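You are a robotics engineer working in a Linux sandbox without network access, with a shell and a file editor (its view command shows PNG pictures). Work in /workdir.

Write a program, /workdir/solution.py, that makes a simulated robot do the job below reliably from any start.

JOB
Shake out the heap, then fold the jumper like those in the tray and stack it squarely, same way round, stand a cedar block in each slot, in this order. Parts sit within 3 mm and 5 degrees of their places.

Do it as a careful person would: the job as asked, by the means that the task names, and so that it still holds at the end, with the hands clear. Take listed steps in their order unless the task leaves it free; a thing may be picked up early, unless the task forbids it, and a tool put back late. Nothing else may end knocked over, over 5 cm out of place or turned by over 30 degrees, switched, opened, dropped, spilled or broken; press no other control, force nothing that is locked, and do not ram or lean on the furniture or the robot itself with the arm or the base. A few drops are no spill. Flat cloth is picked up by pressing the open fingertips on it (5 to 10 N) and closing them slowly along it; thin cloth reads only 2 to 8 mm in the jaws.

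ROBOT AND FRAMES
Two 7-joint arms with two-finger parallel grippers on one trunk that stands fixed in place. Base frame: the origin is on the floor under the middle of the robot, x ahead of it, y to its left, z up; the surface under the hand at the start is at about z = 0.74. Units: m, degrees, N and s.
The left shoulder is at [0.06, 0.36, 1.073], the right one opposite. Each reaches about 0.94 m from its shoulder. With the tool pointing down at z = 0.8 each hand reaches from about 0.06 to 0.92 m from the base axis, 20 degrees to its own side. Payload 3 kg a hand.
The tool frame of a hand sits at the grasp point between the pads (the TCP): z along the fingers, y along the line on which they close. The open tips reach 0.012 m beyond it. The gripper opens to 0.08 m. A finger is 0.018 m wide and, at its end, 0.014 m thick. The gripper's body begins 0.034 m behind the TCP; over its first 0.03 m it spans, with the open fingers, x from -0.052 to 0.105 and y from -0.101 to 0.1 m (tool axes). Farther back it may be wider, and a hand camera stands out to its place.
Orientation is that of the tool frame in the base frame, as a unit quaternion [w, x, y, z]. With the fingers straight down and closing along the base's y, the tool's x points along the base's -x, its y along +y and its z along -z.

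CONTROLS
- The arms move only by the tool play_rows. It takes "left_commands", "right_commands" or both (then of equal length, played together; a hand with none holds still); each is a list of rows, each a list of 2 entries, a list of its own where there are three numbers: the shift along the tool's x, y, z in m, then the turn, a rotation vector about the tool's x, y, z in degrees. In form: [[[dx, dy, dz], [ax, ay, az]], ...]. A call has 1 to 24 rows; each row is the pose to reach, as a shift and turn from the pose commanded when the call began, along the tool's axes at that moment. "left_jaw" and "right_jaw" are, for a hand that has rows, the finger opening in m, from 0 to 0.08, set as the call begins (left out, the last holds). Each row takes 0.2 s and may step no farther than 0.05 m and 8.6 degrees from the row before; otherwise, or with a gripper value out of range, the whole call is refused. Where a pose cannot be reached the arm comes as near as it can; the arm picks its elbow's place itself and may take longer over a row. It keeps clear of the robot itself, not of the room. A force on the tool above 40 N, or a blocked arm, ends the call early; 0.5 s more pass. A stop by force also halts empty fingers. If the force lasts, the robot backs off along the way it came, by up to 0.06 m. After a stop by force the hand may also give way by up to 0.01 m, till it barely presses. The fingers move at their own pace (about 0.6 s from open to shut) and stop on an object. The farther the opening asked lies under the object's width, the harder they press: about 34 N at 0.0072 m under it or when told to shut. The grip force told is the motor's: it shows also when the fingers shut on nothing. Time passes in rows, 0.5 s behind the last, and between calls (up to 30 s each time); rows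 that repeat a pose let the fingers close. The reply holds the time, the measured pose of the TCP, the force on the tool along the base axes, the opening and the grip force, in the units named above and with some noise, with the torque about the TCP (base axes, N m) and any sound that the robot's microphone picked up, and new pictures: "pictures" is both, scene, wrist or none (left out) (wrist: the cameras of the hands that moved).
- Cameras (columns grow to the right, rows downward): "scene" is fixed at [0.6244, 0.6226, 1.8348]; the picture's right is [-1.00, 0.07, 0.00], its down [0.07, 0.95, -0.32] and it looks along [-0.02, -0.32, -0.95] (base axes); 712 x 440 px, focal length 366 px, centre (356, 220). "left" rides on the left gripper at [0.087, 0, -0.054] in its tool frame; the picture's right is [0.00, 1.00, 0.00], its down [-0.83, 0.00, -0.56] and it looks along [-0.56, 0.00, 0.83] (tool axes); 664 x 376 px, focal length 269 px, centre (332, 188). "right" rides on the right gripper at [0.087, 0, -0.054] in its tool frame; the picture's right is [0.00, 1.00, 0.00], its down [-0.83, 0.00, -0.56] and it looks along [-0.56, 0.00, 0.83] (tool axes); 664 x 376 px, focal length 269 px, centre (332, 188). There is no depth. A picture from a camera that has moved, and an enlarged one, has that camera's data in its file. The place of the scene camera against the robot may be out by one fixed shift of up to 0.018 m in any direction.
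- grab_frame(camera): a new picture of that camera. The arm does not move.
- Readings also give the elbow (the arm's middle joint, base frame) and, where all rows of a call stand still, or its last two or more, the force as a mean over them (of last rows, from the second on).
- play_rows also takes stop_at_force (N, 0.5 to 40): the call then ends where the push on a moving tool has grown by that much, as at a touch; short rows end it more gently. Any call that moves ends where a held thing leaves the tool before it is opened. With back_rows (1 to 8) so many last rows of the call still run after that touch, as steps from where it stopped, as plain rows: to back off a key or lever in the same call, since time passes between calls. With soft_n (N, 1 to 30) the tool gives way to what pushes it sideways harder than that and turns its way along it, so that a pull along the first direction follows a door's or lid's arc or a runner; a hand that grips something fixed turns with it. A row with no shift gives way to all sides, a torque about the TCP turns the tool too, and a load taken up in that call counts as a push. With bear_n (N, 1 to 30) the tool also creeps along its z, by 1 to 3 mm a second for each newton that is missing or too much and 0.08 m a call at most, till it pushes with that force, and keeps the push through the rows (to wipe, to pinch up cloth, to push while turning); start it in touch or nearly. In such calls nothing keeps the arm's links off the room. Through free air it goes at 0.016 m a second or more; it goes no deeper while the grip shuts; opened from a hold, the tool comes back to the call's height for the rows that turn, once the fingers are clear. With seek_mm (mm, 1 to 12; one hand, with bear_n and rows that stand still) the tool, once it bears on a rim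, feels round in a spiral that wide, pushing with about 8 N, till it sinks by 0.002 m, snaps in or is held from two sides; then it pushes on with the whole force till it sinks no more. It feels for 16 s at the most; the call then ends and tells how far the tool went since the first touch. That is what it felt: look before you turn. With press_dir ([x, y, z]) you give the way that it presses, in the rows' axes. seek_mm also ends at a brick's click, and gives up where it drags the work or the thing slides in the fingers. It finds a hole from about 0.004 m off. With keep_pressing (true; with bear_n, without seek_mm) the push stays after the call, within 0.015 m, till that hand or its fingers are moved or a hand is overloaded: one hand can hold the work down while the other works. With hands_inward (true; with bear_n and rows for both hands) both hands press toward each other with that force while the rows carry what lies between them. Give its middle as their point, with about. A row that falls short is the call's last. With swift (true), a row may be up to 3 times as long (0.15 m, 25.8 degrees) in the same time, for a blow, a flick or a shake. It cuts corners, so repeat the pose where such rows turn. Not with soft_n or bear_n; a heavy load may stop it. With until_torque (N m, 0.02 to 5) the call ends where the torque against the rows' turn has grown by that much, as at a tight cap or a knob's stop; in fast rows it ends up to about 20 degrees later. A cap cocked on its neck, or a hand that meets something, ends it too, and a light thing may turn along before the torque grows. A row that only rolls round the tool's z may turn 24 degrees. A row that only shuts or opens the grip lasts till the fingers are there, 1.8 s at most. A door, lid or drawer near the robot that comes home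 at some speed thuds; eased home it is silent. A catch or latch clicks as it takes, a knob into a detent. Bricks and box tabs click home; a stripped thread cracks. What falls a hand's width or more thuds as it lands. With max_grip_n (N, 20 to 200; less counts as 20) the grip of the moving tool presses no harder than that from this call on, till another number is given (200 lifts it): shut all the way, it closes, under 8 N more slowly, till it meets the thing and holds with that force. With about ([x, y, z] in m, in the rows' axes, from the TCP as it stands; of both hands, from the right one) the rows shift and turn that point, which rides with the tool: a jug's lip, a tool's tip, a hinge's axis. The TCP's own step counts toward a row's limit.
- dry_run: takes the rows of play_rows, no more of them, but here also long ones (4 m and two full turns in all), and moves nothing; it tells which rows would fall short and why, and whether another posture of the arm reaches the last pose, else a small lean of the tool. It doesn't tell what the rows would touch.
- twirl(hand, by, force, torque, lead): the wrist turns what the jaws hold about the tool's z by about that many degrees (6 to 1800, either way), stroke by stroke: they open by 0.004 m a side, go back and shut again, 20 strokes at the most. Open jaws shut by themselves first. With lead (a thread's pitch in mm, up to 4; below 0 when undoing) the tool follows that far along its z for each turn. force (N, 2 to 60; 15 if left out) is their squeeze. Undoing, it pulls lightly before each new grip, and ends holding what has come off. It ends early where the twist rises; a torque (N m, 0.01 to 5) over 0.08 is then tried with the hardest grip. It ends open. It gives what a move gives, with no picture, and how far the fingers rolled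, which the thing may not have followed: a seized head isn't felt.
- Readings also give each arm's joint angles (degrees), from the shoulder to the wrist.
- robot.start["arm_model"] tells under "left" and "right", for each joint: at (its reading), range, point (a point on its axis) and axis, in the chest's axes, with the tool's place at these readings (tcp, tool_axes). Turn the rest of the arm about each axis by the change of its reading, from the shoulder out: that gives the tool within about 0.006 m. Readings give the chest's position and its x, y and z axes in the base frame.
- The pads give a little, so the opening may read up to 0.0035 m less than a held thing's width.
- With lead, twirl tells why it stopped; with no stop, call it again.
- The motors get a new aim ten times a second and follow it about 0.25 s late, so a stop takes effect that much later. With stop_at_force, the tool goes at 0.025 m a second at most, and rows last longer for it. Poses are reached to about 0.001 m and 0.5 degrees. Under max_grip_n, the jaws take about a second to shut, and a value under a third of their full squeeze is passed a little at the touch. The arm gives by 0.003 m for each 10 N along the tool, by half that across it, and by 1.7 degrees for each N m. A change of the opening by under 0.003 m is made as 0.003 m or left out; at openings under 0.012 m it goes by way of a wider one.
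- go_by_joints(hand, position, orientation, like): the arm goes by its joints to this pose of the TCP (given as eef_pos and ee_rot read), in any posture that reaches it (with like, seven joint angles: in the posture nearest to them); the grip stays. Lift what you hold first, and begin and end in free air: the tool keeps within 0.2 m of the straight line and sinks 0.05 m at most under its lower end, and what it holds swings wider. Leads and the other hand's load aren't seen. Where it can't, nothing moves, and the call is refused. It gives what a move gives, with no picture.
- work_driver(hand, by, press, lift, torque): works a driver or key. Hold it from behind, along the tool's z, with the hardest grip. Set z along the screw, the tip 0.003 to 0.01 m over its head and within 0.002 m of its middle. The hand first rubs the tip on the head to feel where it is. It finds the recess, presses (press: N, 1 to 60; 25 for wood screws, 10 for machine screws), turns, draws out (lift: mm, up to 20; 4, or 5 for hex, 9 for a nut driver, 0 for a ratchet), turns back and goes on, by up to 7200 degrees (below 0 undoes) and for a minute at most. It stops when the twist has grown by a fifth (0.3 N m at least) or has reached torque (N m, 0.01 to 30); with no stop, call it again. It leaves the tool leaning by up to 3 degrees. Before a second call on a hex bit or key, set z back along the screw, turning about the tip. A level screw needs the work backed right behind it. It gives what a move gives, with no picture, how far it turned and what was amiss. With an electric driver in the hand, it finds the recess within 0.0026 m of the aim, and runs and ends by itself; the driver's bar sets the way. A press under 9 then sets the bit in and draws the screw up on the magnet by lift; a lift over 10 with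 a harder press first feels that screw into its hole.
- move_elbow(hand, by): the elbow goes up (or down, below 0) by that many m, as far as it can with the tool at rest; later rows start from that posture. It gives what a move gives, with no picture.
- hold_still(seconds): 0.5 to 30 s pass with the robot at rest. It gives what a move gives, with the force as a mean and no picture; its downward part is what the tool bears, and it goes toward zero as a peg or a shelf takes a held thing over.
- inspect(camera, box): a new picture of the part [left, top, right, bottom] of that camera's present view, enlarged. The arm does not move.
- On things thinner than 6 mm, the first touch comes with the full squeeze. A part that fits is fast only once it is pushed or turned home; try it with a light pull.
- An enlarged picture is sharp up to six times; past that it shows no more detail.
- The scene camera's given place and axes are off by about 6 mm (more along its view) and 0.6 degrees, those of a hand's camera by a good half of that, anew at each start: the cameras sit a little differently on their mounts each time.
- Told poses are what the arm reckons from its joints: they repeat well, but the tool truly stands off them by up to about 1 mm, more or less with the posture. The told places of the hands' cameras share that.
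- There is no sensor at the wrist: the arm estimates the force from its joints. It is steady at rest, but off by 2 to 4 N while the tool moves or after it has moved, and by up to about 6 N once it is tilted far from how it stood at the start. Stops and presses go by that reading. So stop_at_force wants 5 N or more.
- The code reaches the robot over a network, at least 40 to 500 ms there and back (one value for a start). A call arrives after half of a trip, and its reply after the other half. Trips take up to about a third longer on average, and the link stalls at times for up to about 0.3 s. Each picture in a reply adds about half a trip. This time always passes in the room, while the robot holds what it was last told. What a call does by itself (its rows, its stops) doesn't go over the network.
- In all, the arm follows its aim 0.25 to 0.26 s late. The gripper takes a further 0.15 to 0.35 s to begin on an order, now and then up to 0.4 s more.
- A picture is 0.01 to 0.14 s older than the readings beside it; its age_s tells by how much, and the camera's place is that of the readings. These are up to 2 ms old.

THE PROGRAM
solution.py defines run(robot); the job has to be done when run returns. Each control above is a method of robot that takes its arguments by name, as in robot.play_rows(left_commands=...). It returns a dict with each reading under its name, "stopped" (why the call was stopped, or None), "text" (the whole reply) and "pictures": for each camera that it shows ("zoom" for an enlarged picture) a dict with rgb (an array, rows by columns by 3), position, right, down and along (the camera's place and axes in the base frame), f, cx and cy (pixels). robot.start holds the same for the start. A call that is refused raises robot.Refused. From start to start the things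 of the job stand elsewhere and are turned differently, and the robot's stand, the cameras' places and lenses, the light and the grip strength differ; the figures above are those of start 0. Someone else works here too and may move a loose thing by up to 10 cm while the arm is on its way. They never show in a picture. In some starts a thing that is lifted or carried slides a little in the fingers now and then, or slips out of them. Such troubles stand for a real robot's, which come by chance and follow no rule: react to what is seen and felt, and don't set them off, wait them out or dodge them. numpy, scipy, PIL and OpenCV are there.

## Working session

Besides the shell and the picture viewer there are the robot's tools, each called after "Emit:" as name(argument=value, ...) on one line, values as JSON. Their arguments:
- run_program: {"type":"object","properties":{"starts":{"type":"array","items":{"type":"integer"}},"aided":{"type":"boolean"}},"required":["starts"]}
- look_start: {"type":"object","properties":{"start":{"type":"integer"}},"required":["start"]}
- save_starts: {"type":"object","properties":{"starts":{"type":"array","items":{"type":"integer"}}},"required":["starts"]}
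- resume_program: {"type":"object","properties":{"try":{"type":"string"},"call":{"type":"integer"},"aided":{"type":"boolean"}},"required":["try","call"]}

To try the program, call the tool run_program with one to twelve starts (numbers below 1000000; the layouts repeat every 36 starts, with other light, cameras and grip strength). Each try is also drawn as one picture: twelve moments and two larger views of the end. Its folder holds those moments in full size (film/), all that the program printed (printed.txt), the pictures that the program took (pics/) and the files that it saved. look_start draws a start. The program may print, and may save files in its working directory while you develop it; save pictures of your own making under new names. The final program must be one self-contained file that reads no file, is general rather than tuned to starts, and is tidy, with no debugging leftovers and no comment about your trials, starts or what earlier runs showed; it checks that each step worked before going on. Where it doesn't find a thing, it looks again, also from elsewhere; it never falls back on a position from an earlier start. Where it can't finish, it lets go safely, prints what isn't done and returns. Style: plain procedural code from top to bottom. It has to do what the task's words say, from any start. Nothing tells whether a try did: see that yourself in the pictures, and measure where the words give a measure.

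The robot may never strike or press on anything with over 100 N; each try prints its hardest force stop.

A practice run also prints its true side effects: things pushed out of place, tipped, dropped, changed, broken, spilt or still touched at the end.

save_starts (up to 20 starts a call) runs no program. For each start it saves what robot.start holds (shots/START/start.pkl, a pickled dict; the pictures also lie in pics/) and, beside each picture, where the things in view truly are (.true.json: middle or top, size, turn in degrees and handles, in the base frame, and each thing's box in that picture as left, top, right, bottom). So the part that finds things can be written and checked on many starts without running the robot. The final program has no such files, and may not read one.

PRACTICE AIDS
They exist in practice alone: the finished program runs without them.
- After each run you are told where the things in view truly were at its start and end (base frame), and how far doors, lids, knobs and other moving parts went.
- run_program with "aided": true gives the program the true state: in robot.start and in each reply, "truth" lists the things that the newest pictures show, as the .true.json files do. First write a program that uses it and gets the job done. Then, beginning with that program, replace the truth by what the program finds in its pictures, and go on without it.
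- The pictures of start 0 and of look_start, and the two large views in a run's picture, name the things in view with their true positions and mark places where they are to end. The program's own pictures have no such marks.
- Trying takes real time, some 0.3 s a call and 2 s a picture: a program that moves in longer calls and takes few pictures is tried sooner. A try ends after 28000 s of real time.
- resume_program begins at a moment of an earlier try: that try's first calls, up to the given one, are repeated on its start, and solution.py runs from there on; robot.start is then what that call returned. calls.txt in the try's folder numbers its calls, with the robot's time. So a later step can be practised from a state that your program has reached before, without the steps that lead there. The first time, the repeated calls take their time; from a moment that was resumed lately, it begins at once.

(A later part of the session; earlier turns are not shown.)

```bash
cd /workdir && cat src/clothvision.py src/tray.py src/survey.py src/main.py
```

```text
# ---------------------------------------------------------------- seeing the jumper
# The jumper's own x runs from its collar to its hem. A map is a grid of points and a mask.

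LENGTH = 0.353
SHOULDER_LINE = np.linspace((0.008, 0.06), (0.04, 0.135), 12)
FLANK_LINE = np.linspace((0.185, 0.147), (0.25, 0.143), 12)


def cloth_map(picture, centre, half=(0.3, 0.5)):
    """The largest blue patch on the table, outside the tray."""
    points = grid(centre, half, TABLE + 0.004, CELL)
    blue = (sample(picture, is_blue(picture), points) > 0.5) & (points[..., 0] < STATE["home"][0] + 0.58)
    for height in (0.0, 0.08):
        on_ray = points + (picture["position"] - points) * height / (picture["position"][2] - TABLE)
        blue &= (abs(own(STATE["tray"], on_ray)) > TRAY_HALF + 0.01).any(-1)
    labels = ndimage.label(ndimage.binary_closing(ndimage.binary_opening(blue), iterations=2))[0]
    sizes = np.bincount(labels.ravel(), minlength=2)[1:]
    if sizes.max() * CELL ** 2 < 0.006:
        raise Trouble("the jumper is not to be seen")
    return points[..., :2], labels == np.argmax(sizes) + 1


def covered(cloth):
    return cloth[0][cloth[1]]


def cloth_tip(cloth, way):
    """The narrow end that sticks out most this way: a point just inside it, and where it points."""
    points, mask = cloth
    inside = ndimage.distance_transform_edt(mask) * CELL
    radius = min(0.03, 0.8 * inside.max())
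    reached = ndimage.distance_transform_edt(inside < radius) * CELL <= radius
    depth = np.zeros(mask.shape)
    for k in range(200):
        depth += CELL * (mask & ~reached)
        shape = cv2.getStructuringElement((cv2.MORPH_CROSS, cv2.MORPH_RECT)[k % 2], (3, 3))
        reached = (cv2.dilate(reached.astype(np.uint8), shape) > 0) & mask
    labels, count = ndimage.label(depth > 0, np.ones((3, 3)))
    ends = []
    for k in range(1, count + 1):
        part, deep = points[labels == k], depth[labels == k]
        end = part[deep > deep.max() - 0.022].mean(0)
        ends.append((end @ way + 3 * min(deep.max(), 0.03), end))
    if not ends:
        raise Trouble("no end of the jumper sticks out")
    end = max(ends, key=lambda scored: scored[0])[1]
    return end, unit(end - points[mask & (np.linalg.norm(points - end, axis=-1) < 0.07)].mean(0))


def hem_corners(cloth):
    """The corners of the edge that lies nearest to the robot, for each hand."""
    points = covered(cloth)
    points = points[abs(points[:, 1] - points[:, 1].mean()) < 0.17]
    points = points[points[:, 0] < points[:, 0].min() + 0.07]
    return {hand: points[np.argmax(SIDE[hand] * points[:, 1] - points[:, 0])] for hand in HANDS}


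def far_fold(cloth, place):
    """The place of the doubled jumper's fold, which is its far edge between the sleeves."""
    points = own(place, covered(cloth))
    vs = np.linspace(-0.08, 0.08, 17)
    us = [np.max(points[abs(points[:, 1] - v) < 0.003, 0], initial=0.0) for v in vs]
    slope, distance = np.polyfit(vs, us, 1)
    return np.r_[placed(place, (distance, 0.0)), place[2] - np.degrees(np.arctan(slope))]


def fit_lines(cloth, place, line, turns):
    """The place at which a line and its mirror image lie on the cloth's edge, and how far each stays off it."""
    points, mask = cloth
    distance = (ndimage.distance_transform_edt(~mask) - ndimage.distance_transform_edt(mask)) * CELL
    shifts = grid((0.0, 0.0), (0.035, 0.035), 0.0, 0.001).reshape(-1, 3)[:, :2]
    fits = []
    for turn in turns:
        lines = placed((0.0, 0.0, turn), np.array([line, line * [1, -1]]))
        cells = (placed(place, lines + shifts[:, None, None]) - points[0, 0]) / CELL
        errors = abs(ndimage.map_coordinates(distance, np.moveaxis(cells, -1, 0), order=1, mode="nearest"))
        costs = (errors ** 2).mean((1, 2)) + shifts ** 2 @ [0.002, 0.002] + (0.0001 * turn) ** 2
        fits.append((costs.min(), placed(place, shifts[np.argmin(costs)]), errors[np.argmin(costs)].mean(-1)))
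    return min(fits, key=lambda fit: fit[0])[1:]


def fit_body(cloth, guess):
    """The place of the flat jumper near a guess, and how far its shoulders and its flanks are off the cloth's edge."""
    collar, shoulders = fit_lines(cloth, guess, SHOULDER_LINE, range(-8, 9, 2))
    waist, flanks = fit_lines(cloth, guess, FLANK_LINE, [0])
    way = placed(np.r_[waist, guess[2]], (FLANK_LINE[:, 0].mean(), 0.0)) - collar
    return np.r_[collar, bearing(way)], shoulders, flanks


def front_seam(picture, collar, z, reach):
    """How clearly the deep seam of the collar's front shows near a place, and how far from that place."""
    shades = sample(picture, log_grey(picture), placed(collar, grid((0.03, 0.0), (0.08, 0.1), z, 0.0005)))
    shades = ndimage.gaussian_filter(shades, 1.0)
    dips = np.minimum(np.roll(shades, 6, 0), np.roll(shades, -6, 0)) - shades
    shifts = grid((0.0, 0.0), (reach, reach), 0.0, 0.001).reshape(-1, 3)[:, :2]
    span = np.linspace(-1, 1, 41)
    found = []
    for depth, tilt, power in product(np.arange(0.011, 0.024, 0.002), np.arange(-3, 4) * 0.0015, (1.6, 2.1)):
        bow = np.c_[0.055 - (depth + tilt * np.sign(span)) * abs(span) ** power, 0.035 * span]
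        rows, columns = np.moveaxis(np.rint((bow + shifts[:, None] + [0.05, 0.1]) / 0.0005).astype(int), -1, 0)
        clear = np.sort(dips[rows, columns], axis=1)[:, 12]
        found.append((clear.max(), shifts[np.argmax(clear)]))
    return max(found, key=lambda bow: bow[0])


def edge_at(cloth, place, side, u):
    """How far the cloth reaches to one side of a place's middle line, at this distance along it."""
    points = own(place, covered(cloth))
    return np.max(side * points[abs(points[:, 0] - u) < 0.008, 1], initial=0.0)


def near_edge(cloth, place, v):
    """Where along a place the cloth begins, at this distance from its middle line."""
    points = own(place, covered(cloth))
    return np.min(points[abs(points[:, 1] - v) < 0.008, 0], initial=points[:, 0].max())


def middle_line(cloth, turn):
    """The place of the near end of the folded cloth's middle line, and the cloth's length."""
    place = np.r_[covered(cloth).mean(0), turn]
    points = own(place, covered(cloth))
    low, high = np.percentile(points[:, 0], [0.2, 99.8])
    near, far = (points[abs(points[:, 0] - low - share * (high - low)) < 0.04].mean(0) for share in (0.25, 0.78))
    way = unit(far - near)
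    return np.r_[placed(place, near + way * (low - near[0])), turn + bearing(way)], high - low


def widths(cloth, place, length):
    """The widths of the folded cloth along its middle line."""
    return np.array([edge_at(cloth, place, 1.0, u) + edge_at(cloth, place, -1.0, u)
                     for u in np.arange(0.045, length - 0.02, 0.015)])
# ---------------------------------------------------------------- the tray
# A place is [x, y, turn]. The tray's own x runs toward its slots.

TRAY_TOP = TABLE + 0.03
TRAY_HALF = np.array([0.16, 0.125])
SLOTS = np.array([[0.1357, 0.0535 * (k - 1.5)] for k in range(4)])
PILE_HALF = 0.092
PILE_TOP = TABLE + 0.059


def placed(place, points):
    """Points of a thing's own frame, in the room; a height stays as it is."""
    way = heading(place[2])
    points = np.array(points, float)
    points[..., :2] = place[:2] + points[..., :2] @ np.array([way, across(way)])
    return points


def own(place, points):
    """Points of the room, in a thing's own frame."""
    way = heading(place[2])
    return (np.asarray(points)[..., :2] - place[:2]) @ np.array([way, across(way)]).T


def rectangle_edge(centre, half, z, spacing):
    """Points along a level rectangle, short of its corners, and the outward normal at each."""
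    points, normals = [], []
    for normal in np.array([[1, 0], [0, 1], [-1, 0], [0, -1]]):
        reach = abs(across(normal)) @ half - 0.004
        for along in np.linspace(-reach, reach, int(2 * reach / spacing) + 2):
            points.append(np.r_[centre + normal * half + across(normal) * along, z])
            normals.append(np.r_[normal, 0.0])
    return np.array(points), np.array(normals)


def tray_edges():
    """The edges of the tray's bright top face, with normals that point off it."""
    holes = [rectangle_edge(slot, np.array([0.0116, 0.0176]), TRAY_TOP - 0.002, 0.005) for slot in SLOTS]
    holes.append(rectangle_edge((-0.025, 0.0), np.array([0.127, 0.1168]), TRAY_TOP, 0.012))
    parts = [rectangle_edge((0.0, 0.0), TRAY_HALF, TRAY_TOP, 0.008)] + [(p, -n) for p, n in holes]
    return np.concatenate([p for p, n in parts]), np.concatenate([n for p, n in parts])


def paleness(rgb):
    return cv2.GaussianBlur(np.log(rgb[..., 0].astype(np.float32) + 12.0), (0, 0), 0.6)


def find_edges(picture, image, points, normals, span):
    """Where the image falls most steeply along each normal: the pixel, its normal, the fall."""
    offsets = np.linspace(-span, span, 41)
    lines = points[:, None] + normals[:, None] * offsets[:, None]
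    fall = ndimage.gaussian_filter1d(-np.gradient(sample(picture, image, lines), axis=1), 1.0, axis=1)
    peak = np.argmax(fall, axis=1)
    weight = np.maximum(fall - 0.6 * fall.max(1, keepdims=True), 0) * (abs(np.arange(41) - peak[:, None]) < 6)
    found = points + normals * (weight @ offsets / (weight.sum(1) + 1e-9))[:, None]
    pixels = project(picture, found)
    tangents = project(picture, found + 0.001 * np.cross(normals, [0.0, 0.0, 1.0])) - pixels
    clear = in_view(picture, lines).all(1) & (abs(peak - 20) < 18)
    return pixels, unit(across(tangents.T).T), clear * fall.max(1) * 20 / span


def fit_tray(pictures, place, calibrate=False):
    """The tray's place, the camera's shift on its mount if asked, and how many edge points fit."""
    points, normals = tray_edges()
    images = [paleness(picture["rgb"]) for picture in pictures]
    scale = np.array([0.004] * 3 + [0.007] * 3) * (1.0 if calibrate else 1e-4)
    values = np.r_[place, np.zeros(6)]

    def misfit(values):
        errors = []
        for picture, (pixels, ways, fall) in zip(pictures, edges):
            model = project(corrected(picture, values[3:] * scale), placed(values, points))
            errors.append(((model - pixels) * ways).sum(1)[fall > 80.0])
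        return np.concatenate(errors + [0.5 * values[3:], 1e-3 * (values[:3] - place)])

    for span, tolerance in ((0.012, 3.0), (0.008, 1.5), (0.005, 0.7), (0.004, 0.4)):
        edges = [find_edges(corrected(picture, values[3:] * scale), image, placed(values, points),
                            placed([0, 0, values[2]], normals), span) for picture, image in zip(pictures, images)]
        values = least_squares(misfit, values, loss="cauchy", f_scale=tolerance,
                               x_scale=[0.003] * 2 + [1.0] * 7, max_nfev=12).x
    return values[:3], values[3:] * scale, int((abs(misfit(values)[:-9]) < 1.0).sum())
def blue_patches(picture, centre, half, z):
    """The blue patches at this height, the largest first: their points and the share of table around."""
    points = grid(centre, half, z, CELL)
    labels, count = ndimage.label(ndimage.binary_opening(sample(picture, is_blue(picture), points) > 0.5))
    green = sample(picture, is_green(picture), points)
    sizes = np.bincount(labels.ravel())[1:] * CELL ** 2
    patches = []
    for k in np.argsort(-sizes)[:(sizes > 0.003).sum()]:
        gap = ndimage.distance_transform_edt(labels != k + 1) * CELL
        patches.append((points[labels == k + 1][:, :2], green[(gap > 0.008) & (gap < 0.018)].mean()))
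    return patches


def box_around(points, turn=0.0):
    """The place and the size of the smallest rectangle round the points, turned near the given turn."""
    angle = cv2.minAreaRect((1000 * points).astype(np.float32))[2]
    place = np.array([0.0, 0.0, turn + wrap(angle - turn, 90.0)])
    low, high = np.percentile(own(place, points), [0.2, 99.8], axis=0)
    return np.r_[placed(place, (low + high) / 2), place[2]], high - low + CELL


def pile_in(picture, centre, half):
    """The place of a blue square that lies on wood, or None."""
    for points, green in blue_patches(picture, centre, half, PILE_TOP - 0.008):
        place, size = box_around(points)
        if green < 0.4 and (abs(size - 0.2) < 0.05).all() and len(points) * CELL ** 2 > 0.7 * size.prod():
            return place
    return None


def find_tray():
    """Finds the tray by its pile, and by the tray's edges how the right camera sits on its mount."""
    for spot in ((0.45, -0.36), (0.45, -0.05), (0.45, -0.65), (0.55, 0.2)):
        pile = pile_in(look("right", spot, 0.55), spot, (0.3, 0.5))
        if pile is None:
            continue
        pictures = [look("right", pile[:2] + [0.02, 0.0], 0.45)]
        pile = pile_in(pictures[0], pile, (0.25, 0.25))
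        if pile is None:
            continue
        tray, _, support = fit_tray(pictures, np.r_[placed(pile, (0.025, 0.0)), pile[2]])
        if support > 60:
            pictures += [look("right", placed(tray, (0.135, 0.0)), 0.22, yaw) for yaw in (-70.0, 90.0)]
            STATE["tray"], STATE["mount"]["right"], _ = fit_tray(pictures, tray, calibrate=True)
            bar = placed(tray, [[x, y, TRAY_TOP] for x in (0.112, 0.154) for y in np.linspace(-0.1, 0.1, 20)])
            STATE["wood"] = np.median([sample(picture, redness(picture), bar) for picture in pictures])
            log("tray", tray, support, STATE["tray"], STATE["mount"]["right"], _)  # dev
            return
    raise Trouble("the tray is not to be seen")


def check_tray():
    """Looks at the tray again; gives the picture and the place of the pile in it."""
    for height in (0.42, 0.55):
        picture = look("right", STATE["tray"][:2], height)
        pile = pile_in(picture, STATE["tray"], (0.3, 0.3))
        guesses = [STATE["tray"]] + ([] if pile is None else [np.r_[placed(pile, (0.025, 0.0)), pile[2]]])
        tray, _, support = max((fit_tray([picture], guess) for guess in guesses), key=lambda fit: fit[2])
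        log("check tray", tray, support, pile)  # dev
        if support > 60:
            STATE["tray"] = tray
            return picture, pile
    raise Trouble("the tray is no longer to be seen")


def slide_tray(goal):
    """Slides the tray sideways to a place, with the open fingers against its wall."""
    for _ in range(4):
        tray = STATE["tray"]
        shift = goal[:2] - tray[:2]
        if abs(own(tray, goal[:2])[1]) < 0.012 and abs(wrap(goal[2] - tray[2])) < 6:
            return
        side = -np.sign(own(tray, goal[:2])[1])
        start, end = (make_pose(placed(place, (0.0, side * (TRAY_HALF[1] + gap))), TABLE + 0.022, place[2] + 90 * side,
                                heading(place[2] - 90 * side) * 25) for place, gap in ((tray, 0.03), (goal, 0.012)))
        end[0] = start[0] + np.clip(end[0] - start[0], -0.2 * abs(shift[1]), 0.2 * abs(shift[1]))
        travel("right", at_height(start, 0.95))
        move({"right": at_height(start, TABLE + 0.06)}, jaw={"right": 0.08})
        if not move({"right": start}, stop_at_force=10)["stopped"]:
            move({"right": end}, step=0.012, hold=1)
            STATE["tray"] = np.r_[end[:2] - placed([0, 0, goal[2]], (0.0, side * (TRAY_HALF[1] + 0.012))), goal[2]]
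        back = shifted(pose_of("right"), dy=0.02 * side)
        move({"right": [back, at_height(back, 0.95)]})
        check_tray()
    raise Trouble("the tray does not slide to its place")
# ---------------------------------------------------------------- the job

def clear_away():
    """Sets down whatever the hands hold, puts the tray in its place and takes the hands away."""
    if holds_block():
        attempt(set_aside)
    put_down()
    if not attempt(return_tray):
        print("Not done: the tray is not back in its place.")
    for hand in HANDS:
        attempt(park, hand)


def run(robot):
    STATE.update(robot=robot, reply=robot.start, misses=0, yaw=dict.fromkeys(HANDS, 0.0),
                 mount={hand: np.zeros(6) for hand in HANDS})
    STATE["v"] = VAR.get(which(robot), {})  # dev
    try:
        find_tray()
    except Trouble as trouble:
        print("Nothing is done: %s." % trouble)
        return
    STATE["home"] = STATE["tray"]
    choose_bench()
    log("bench", STATE["bench"], STATE.get("v"))  # dev
    left = "folding and stacking the jumper, standing the blocks"
    try:
        for fault in fold_and_stack():
            print("Not done neatly: the jumper is stacked, but %s." % fault)
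        left = "standing the blocks"
        stand_blocks()
    except Trouble as trouble:
        print("Not done: %s; %s." % (left, trouble))
    clear_away()
    log("done")  # dev
```

```bash
cd /workdir && cat src/blocks.py src/blockvision.py; cat dev/mk.sh dev/b.sh dev/exp13.py dev/exp12.py
```

```text
# ---------------------------------------------------------------- standing the blocks
# A hold is a block's middle in the tool's axes and its pitch between the pads.

CARRY = BOARD + 0.11                    # the TCP with a held block just above standing ones


def holds_block():
    return reading("right", "width") > 0.015 and reading("right", "grip_force") > 10


def slot_place(k):
    return np.r_[placed(STATE["tray"], SLOTS[k]), STATE["tray"][2]]


def free_place():
    """A bare spot beside the tray, turned so that the hand can lie over it."""
    xy = np.array([0.48, max(STATE["tray"][1] + 0.32, -0.1)])
    return np.r_[xy, bearing(xy - SHOULDER["right"][:2]) + 90.0]


def empty_slots():
    """Looks at the slots and tells in which of them no block stands."""
    picture = with_cedar(look("right", placed(STATE["tray"], (0.125, 0.0)), 0.22, STATE["tray"][2] + 150))
    tray, _, support = fit_tray([picture], STATE["tray"])
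    if support < 40:
        check_tray()
        picture = with_cedar(look("right", placed(STATE["tray"], (0.125, 0.0)), 0.22, STATE["tray"][2] + 90))
        tray = fit_tray([picture], STATE["tray"])[0]
    STATE["tray"] = tray
    fits = [fit_block([picture], slot_place(k), TRAY_TOP + SEATED[2] / 2, SEATED) for k in range(4)]
    log("slots", tray, support, [(round(f["share"], 2), np.round(own(slot_place(k), f["place"][:2]), 4), round(f["z"], 4)) for k, f in enumerate(fits)])  # dev
    return [k for k, fit in enumerate(fits) if fit["share"] < 0.4 or abs(wrap(fit["place"][2] - tray[2])) > 12
            or np.linalg.norm(fit["place"][:2] - slot_place(k)[:2]) > 0.006]


def find_blocks(spots, empty):
    """The loose blocks at the first of these spots that has any; blocks that lie askew come last."""
    seated = [block_corners(np.r_[slot_place(k), TRAY_TOP + SEATED[2] / 2], SEATED + 0.006)
              for k in range(4) if k not in empty]
    views = []
    for spot in spots:
        views.append([with_cedar(look("right", spot + [dx, 0.0], 0.33, 90.0), seated) for dx in (-0.09, 0.05)])
        blocks = blocks_in(views[-1], spot, (0.22, 0.15), 0.55)
        log("blocks", blocks)  # dev
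        if blocks:
            return blocks
    for spot, pictures in zip(spots, views):
        blocks = blocks_in(pictures, spot, (0.22, 0.15), 0.3)
        if blocks:
            return blocks
    raise Trouble("no more blocks are to be seen")


def clearance(pose, opening, points):
    """How far these points keep from the open fingers and from the gripper's body."""
    x, y, z = rotation(pose).inv().apply(points - pose[:3]).T
    fingers = np.max([abs(x) - 0.009, abs(abs(y) - opening / 2 - 0.008) - 0.008, z - 0.012], axis=0)
    body = np.max([abs(x - 0.0265) - 0.0785, abs(y) - 0.1, z + 0.034], axis=0)
    return min(fingers.min(), body.min() + 0.002)


def top_face(place, size, z):
    x, y = np.meshgrid(*[np.linspace(-side / 2, side / 2, int(side / 0.005) + 2) for side in size[:2]])
    return placed(place, np.stack([x, y, z + 0 * x], -1).reshape(-1, 3))


def best_grip(blocks, empty, failed):
    """The block that is best taken next, the pose for it, its width between the pads and the jaws' opening."""
    fixed = [top_face(slot_place(k), STANDING, BOARD + 0.05) for k in range(4) if k not in empty]
    fixed += [top_face(STATE["tray"], 2 * TRAY_HALF, TRAY_TOP), top_face(STATE["pile"], np.full(2, 0.2), 0.835)]
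    choices = []
    for block in blocks:
        xy, turn, size = block["place"][:2], block["place"][2], block["size"]
        points = np.concatenate(fixed + [top_face(b["place"], b["size"], b["z"] + b["size"][2] / 2)
                                         for b in blocks if b is not block])
        points = points[np.argsort(np.linalg.norm(points[:, :2] - xy, axis=1))[:1500]]
        lying = 0.0 if size is STANDING else 0.006
        for width, closing, handicap in ((size[1], turn + 90, lying), (size[0], turn, lying + 0.009)):
            for yaw in jaw_yaws("right", xy, heading(closing)):
                for depth, gap in ((0.005, 0.012), (0.005, 0.007), (-0.002, 0.012), (-0.002, 0.007)):
                    pose = within_reach("right", make_pose(xy, block["z"] + size[2] / 2 - depth, yaw))
                    room = min(clearance(pose, width + gap, points), 0.005)
                    score = room - 6 * max(0.002 - room, 0.0) - handicap + 0.3 * depth + 0.6 * gap
                    score -= 5e-6 * abs(yaw - 150) + 2e-4 * np.linalg.norm(pose[4:])
                    score -= sum(0.012 + 0.006 * (abs(old[2] - pose[2]) < 0.004) for old in failed
                                 if np.linalg.norm(old[:2] - xy) < 0.01 and abs(wrap(old[3] - yaw, 180.0)) < 30)
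                    choices.append((score, block, pose, width, width + gap))
    return max(choices, key=lambda choice: choice[0])[1:]


def grip_block(pose, opening):
    """Comes down on a block from just above it, shuts on it and lifts it."""
    move({"right": shifted(pose, dz=0.027)}, jaw={"right": opening}, hold=1)
    if move({"right": pose}, stop_at_force=8)["stopped"]:
        if pose_of("right")[2] > pose[2] + 0.009:
            raise Missed("a finger met something beside the block")
        move({"right": shifted(pose_of("right"), dz=0.002)})
    set_jaws({"right": 0.0}, max_grip_n=35)
    if not holds_block():
        raise Missed("the block is not between the pads")
    move({"right": at_height(pose, max(CARRY, pose[2] + 0.03))}, step=0.03)


def pick_block(block, pose, opening):
    """Checks from close by that the block is still there and picks it up; gives the hold."""
    travel("right", at_height(pose, 0.93))
    move({"right": shifted(pose, dz=0.045)}, hold=1, jaw={"right": 0.06}, pictures="wrist")
    snap(picture_of("right"))  # dev
    seen = fit_block([with_cedar(picture_of("right"))], block["place"], block["z"], block["size"])
    log("pick", block, seen, pose, opening)  # dev
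    if seen["share"] < 0.55 * block["share"] or np.linalg.norm(seen["place"][:2] - block["place"][:2]) > 0.007:
        raise Trouble("the block is no longer where it stood")
    grip_block(shifted(pose, *(seen["place"][:2] - block["place"][:2]) / 2), opening)
    return np.array([0.0, 0.0, pose[2] - block["z"], pose[4:] @ heading(pose[3])])


def held_corners(hold):
    corners = Rotation.from_rotvec([0.0, hold[3], 0.0], degrees=True).apply(CUBE * (STANDING - 0.0008))
    return reading("right", "eef_pos") + tool_turn("right").apply(hold[:3] + corners)


def measure_hold(hold):
    """Where the block sits between the pads now."""
    picture = with_cedar(picture_of("right"))
    snap(picture_of("right"))  # dev
    fits = [fit_box([picture], held_corners, hold + [0.0, 0.0, dz, pitch], np.array([0.003, 0.001, 0.003, 2.0]))
            for dz, pitch in ((0.0, 0.0), (0.006, 0.0), (0.003, 12.0), (0.003, -12.0))]
    hold, share = max(fits, key=lambda fit: round(fit[1], 1))
    log("hold", hold, share, reading("right", "width"))  # dev
    if share < 0.4 or abs(hold[3]) > 16:
        raise Trouble("the block sits askew in the fingers")
    return hold


def upright_pose(place, floor, hold):
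    """The pose at which the held block stands upright at a place."""
    pose = make_pose(place, floor + STANDING[2] / 2, place[2], heading(place[2]) * hold[3])
    pose[:3] -= rotation(pose).apply(hold[:3])
    return pose


def release_block():
    """Opens just enough to be free of the block and rises."""
    set_jaws({"right": min(reading("right", "width") + 0.009, 0.08)})
    move({"right": [shifted(pose_of("right"), dz=0.025), at_height(pose_of("right"), 0.9)]}, step=0.025)


def set_aside():
    """Sets the held block down on the bare table."""
    place = free_place()
    pose = make_pose(place, CARRY + 0.01, place[2])
    beyond = make_pose((max(pose_of("right")[0], STATE["tray"][0] + 0.16), place[1] - 0.1), pose[2], place[2])
    move({"right": [at_height(pose_of("right"), pose[2]), beyond, pose, at_height(pose, 0.81)]})
    move({"right": at_height(pose, TOUCH + 0.002)}, stop_at_force=7)
    release_block()


def stand_up():
    """Takes the block that lies at the free place near one end and tips it onto the other."""
    place = free_place()
    way = heading(place[2])
    pose = make_pose(place[:2] - 0.014 * way, TABLE + 0.016, place[2], 19 * way)
    opening = reading("right", "width") + 0.004
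    move({"right": shifted(pose, dz=0.07)})
    grip_block(pose, opening)
    tipped = make_pose(place, 0.88, place[2], -62 * way)
    move({"right": [tipped, at_height(tipped, 0.805)]})
    move({"right": at_height(tipped, TABLE + 0.037)}, stop_at_force=7)
    set_jaws({"right": 0.06})
    back = shifted(pose_of("right"), *(0.04 * way), 0.025)
    move({"right": [back, at_height(back, 0.9), make_pose(back, 0.93, place[2])]})


def insert_block(k, hold):
    """Puts the held block into a slot, by one picture of both."""
    for _ in range(3):
        hover = upright_pose(slot_place(k) + [0, 0, 180], TRAY_TOP + 0.012, hold)
        move({"right": [at_height(hover, max(CARRY, pose_of("right")[2])), shifted(hover, dz=0.025)]})
        move({"right": hover}, hold=1, stop_at_force=8, pictures="wrist")
        hold = measure_hold(hold)
        tray, _, support = fit_tray([picture_of("right")], STATE["tray"])
        log("hover", tray, support)  # dev
        if support > 30:
            STATE["tray"] = tray
        home = upright_pose(slot_place(k) + [0, 0, 180], BOARD, hold)
        move({"right": [shifted(home, dz=0.028), shifted(home, dz=-0.001)]}, stop_at_force=8)
        if 0.004 < pose_of("right")[2] - home[2] < 0.027 and holds_block():
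            play({"right": [None] * 3}, bear_n=8, seek_mm=3)
            log("seek")  # dev
        log("in", pose_of("right") - home)  # dev
        if pose_of("right")[2] < home[2] + 0.008:
            release_block()
            return
        move({"right": at_height(pose_of("right"), CARRY)})
    raise Trouble("the block does not go into its slot")


def stand_blocks():
    """Stands a cedar block in each slot; one that lies or is hemmed in goes by way of the bare table."""
    travel("right", view_pose("right", STATE["tray"], 0.3, 90.0))
    board = placed(STATE["home"], (0.27, 0.0))
    spots = [board, board + [0.0, 0.2], board - [0.0, 0.2], free_place()[:2], STATE["tray"][:2] + [0.1, 0.0]]
    empty, blocks, first, failed = empty_slots(), [], [], []
    for _ in range(16):
        blocks = blocks or find_blocks(first + spots, empty)
        block, pose, width, opening = best_grip(blocks, empty, failed)
        blocks, first = [other for other in blocks if other is not block], []
        try:
            hold = pick_block(block, pose, opening)
            if block["size"] is STANDING and abs(reading("right", "width") - STANDING[1]) < 0.004:
                insert_block(empty[0], hold)
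            else:
                blocks, first = [], [free_place()[:2]]
                set_aside()
                if block["size"] is not STANDING and width == block["size"][1] and block["share"] > 0.55:
                    stand_up()
                continue
        except Trouble as trouble:
            log("trouble", trouble)  # dev
            blocks = []
            if isinstance(trouble, Missed):
                failed.append(pose)
            if holds_block():
                first = [free_place()[:2]]
                attempt(set_aside)
        empty = empty_slots()
        if not empty:
            return
    raise Trouble("%d slots are still empty" % len(empty))
# ---------------------------------------------------------------- finding the cedar blocks
# A block is its place, the height of its middle, and its size along its own axes.

STANDING = np.array([0.022, 0.034, 0.05])
BLOCK_SIZES = (STANDING, np.array([0.05, 0.034, 0.022]), np.array([0.05, 0.022, 0.034]))
SEATED = np.array([0.022, 0.034, 0.028])        # what shows of a block in its slot
CUBE = np.array([[x, y, z] for x in (-0.5, 0.5) for y in (-0.5, 0.5) for z in (-0.5, 0.5)])
BOARD = TABLE + 0.008                           # the floor of the board and of the slots


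def block_corners(values, size):
    return placed(values, CUBE * (size - 0.0008) + [0.0, 0.0, values[3]])


def with_cedar(picture, without=()):
    """The picture with each pixel's distance outside the cedar, leaving out the boxes with these corners."""
    mask = (redness(picture) > STATE["wood"] + 0.14).astype(np.uint8)
    mask = cv2.morphologyEx(mask, cv2.MORPH_CLOSE, np.ones((3, 3)))
    for corners in without:
        cv2.fillConvexPoly(mask, cv2.convexHull(project(picture, corners).clip(-2000, 2000).astype(np.int32)), 0)
    distance = ndimage.distance_transform_edt(1 - mask) - ndimage.distance_transform_edt(mask)
    return dict(picture, cedar=ndimage.gaussian_filter(distance - 0.5 + mask, 1.0))


def outline(picture, corners):
    """Points of a box's outline, as weights of its corners, and which of them lie in the picture."""
    pixels = project(picture, corners)
    hull = cv2.convexHull(pixels.astype(np.float32), returnPoints=False).ravel()
    weights = []
    for a, b in zip(hull, np.roll(hull, 1)):
        count = np.clip(int(np.linalg.norm(pixels[a] - pixels[b]) / 4), 1, 20)
        weights += [np.eye(8)[a] * s + np.eye(8)[b] * (1 - s) for s in np.linspace(0, 1, count + 2)[1:-1]]
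    seen = project(picture, np.array(weights) @ corners)
    return np.array(weights), ((seen > 2) & (seen < np.array(picture["cedar"].shape[::-1]) - 2)).all(1)


def fit_box(pictures, corners_at, guess, spread):
    """The values that lay a box's outline on the cedar's, and the share of the outline that fits."""
    def errors(steps):
        corners = corners_at(guess + steps * spread)
        return np.concatenate([sample(picture, picture["cedar"], weights[seen] @ corners)
                               for picture, (weights, seen) in zip(pictures, outlines)])

    def misfit(steps):
        error = errors(steps)
        return np.r_[error / np.sqrt(1 + (error / tolerance) ** 2), 1.5 * steps]

    steps = np.zeros(len(guess))
    for tolerance in (6.0, 2.5, 1.2):
        outlines = [outline(picture, corners_at(guess + steps * spread)) for picture in pictures]
        steps = least_squares(misfit, steps, max_nfev=10).x
    return guess + steps * spread, (abs(errors(steps)) < 1.6).sum() / sum(len(seen) for _, seen in outlines)


def fit_block(pictures, place, z, size):
    values, share = fit_box(pictures, lambda v: block_corners(v, size), np.r_[place, z], [0.005, 0.005, 30.0, 0.002])
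    return {"place": values[:3], "z": values[3], "size": size, "share": share}


def blocks_in(pictures, centre, half, least):
    """The blocks in this part of the table whose outlines fit these pictures by at least a share."""
    points = grid(centre, half, TABLE + 0.018, CELL)
    seen = np.array([in_view(picture, points) for picture in pictures])
    red = np.array([sample(picture, picture["cedar"], points) < 0 for picture in pictures])
    left = seen.any(0) & (red | ~seen).all(0) & (points[..., 0] > STATE["home"][0] - 0.17)
    blocks = []
    for _ in range(8):
        depth = ndimage.distance_transform_edt(left) * CELL
        if depth.max() < 0.007:
            break
        spot = points[np.unravel_index(np.argmax(ndimage.gaussian_filter(depth, 3)), depth.shape)][:2]
        floor = TRAY_TOP if (abs(own(STATE["tray"], spot) - [0.131, 0.0]) < [0.035, 0.13]).all() else BOARD - 0.003
        block = max((fit_block(pictures, np.r_[spot, turn], floor + size[2] / 2, size)
                     for size in BLOCK_SIZES for turn in (0.0, 60.0, 120.0)), key=lambda b: b["share"])
        left &= np.linalg.norm(points[..., :2] - spot, axis=-1) > 0.014
        if block["share"] > least:
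            left &= (abs(own(block["place"], points)) > block["size"][:2] / 2 + 0.006).any(-1)
            if all(np.linalg.norm(block["place"][:2] - b["place"][:2]) > 0.018 for b in blocks):
                blocks.append(block)
    return blocks
#!/bin/bash
cd /workdir; dev/b.sh src/clothvision.py src/cloth.py src/blockvision.py src/blocks.py dev/exp_common.py dev/$1.py src/main.py; python3 dev/lint.py
#!/bin/bash
cd /workdir; python3 dev/build.py src/core.py src/tray.py src/survey.py "$@"
VAR={}
LAST_ROUND,LAST_SHAKE=600.0,800.0
def var(drape,rise,high=0,heap=0,cuff=(0.30,0.02)): return dict(drape=drape,rise=rise,high=high,heap=heap,cuff=cuff,rounds=1,time=340,tries=5)
VAR={0:var(-20,0.75,1),34:var(-10,0.5,1),21:var(-10,0.75,1),17:var(-30,0.75,1),22:var(-30,0.5,1),2:var(-40,0.75,1),
     20:var(-45,0.5),26:var(-45,0.75),
     18:var(-40,0.75,heap=1),25:var(-40,0.5,heap=1),31:var(-40,0.75,heap=1),33:var(-40,0.75,heap=1)}
_shake=shake_out
def shake_out(spot,again):
    if STATE['v']['heap'] and not again:
        c=covered(find_jumper(spot)).mean(0)
        grip=best_pinch(['left'],c,(1.0,0.0),45)[1]
        come_over({'left':grip}); pinch({'left':grip},0.05,0.05)
        move({'left':[at_height(grip,1.0),make_pose(STATE['bench'],1.3,grip[3]),make_pose(STATE['bench'],0.8,grip[3])]}); let_go(['left'],0.05)
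        return _shake(STATE['bench'],True)
    return _shake(spot,again)
def stand_blocks(): pass
```

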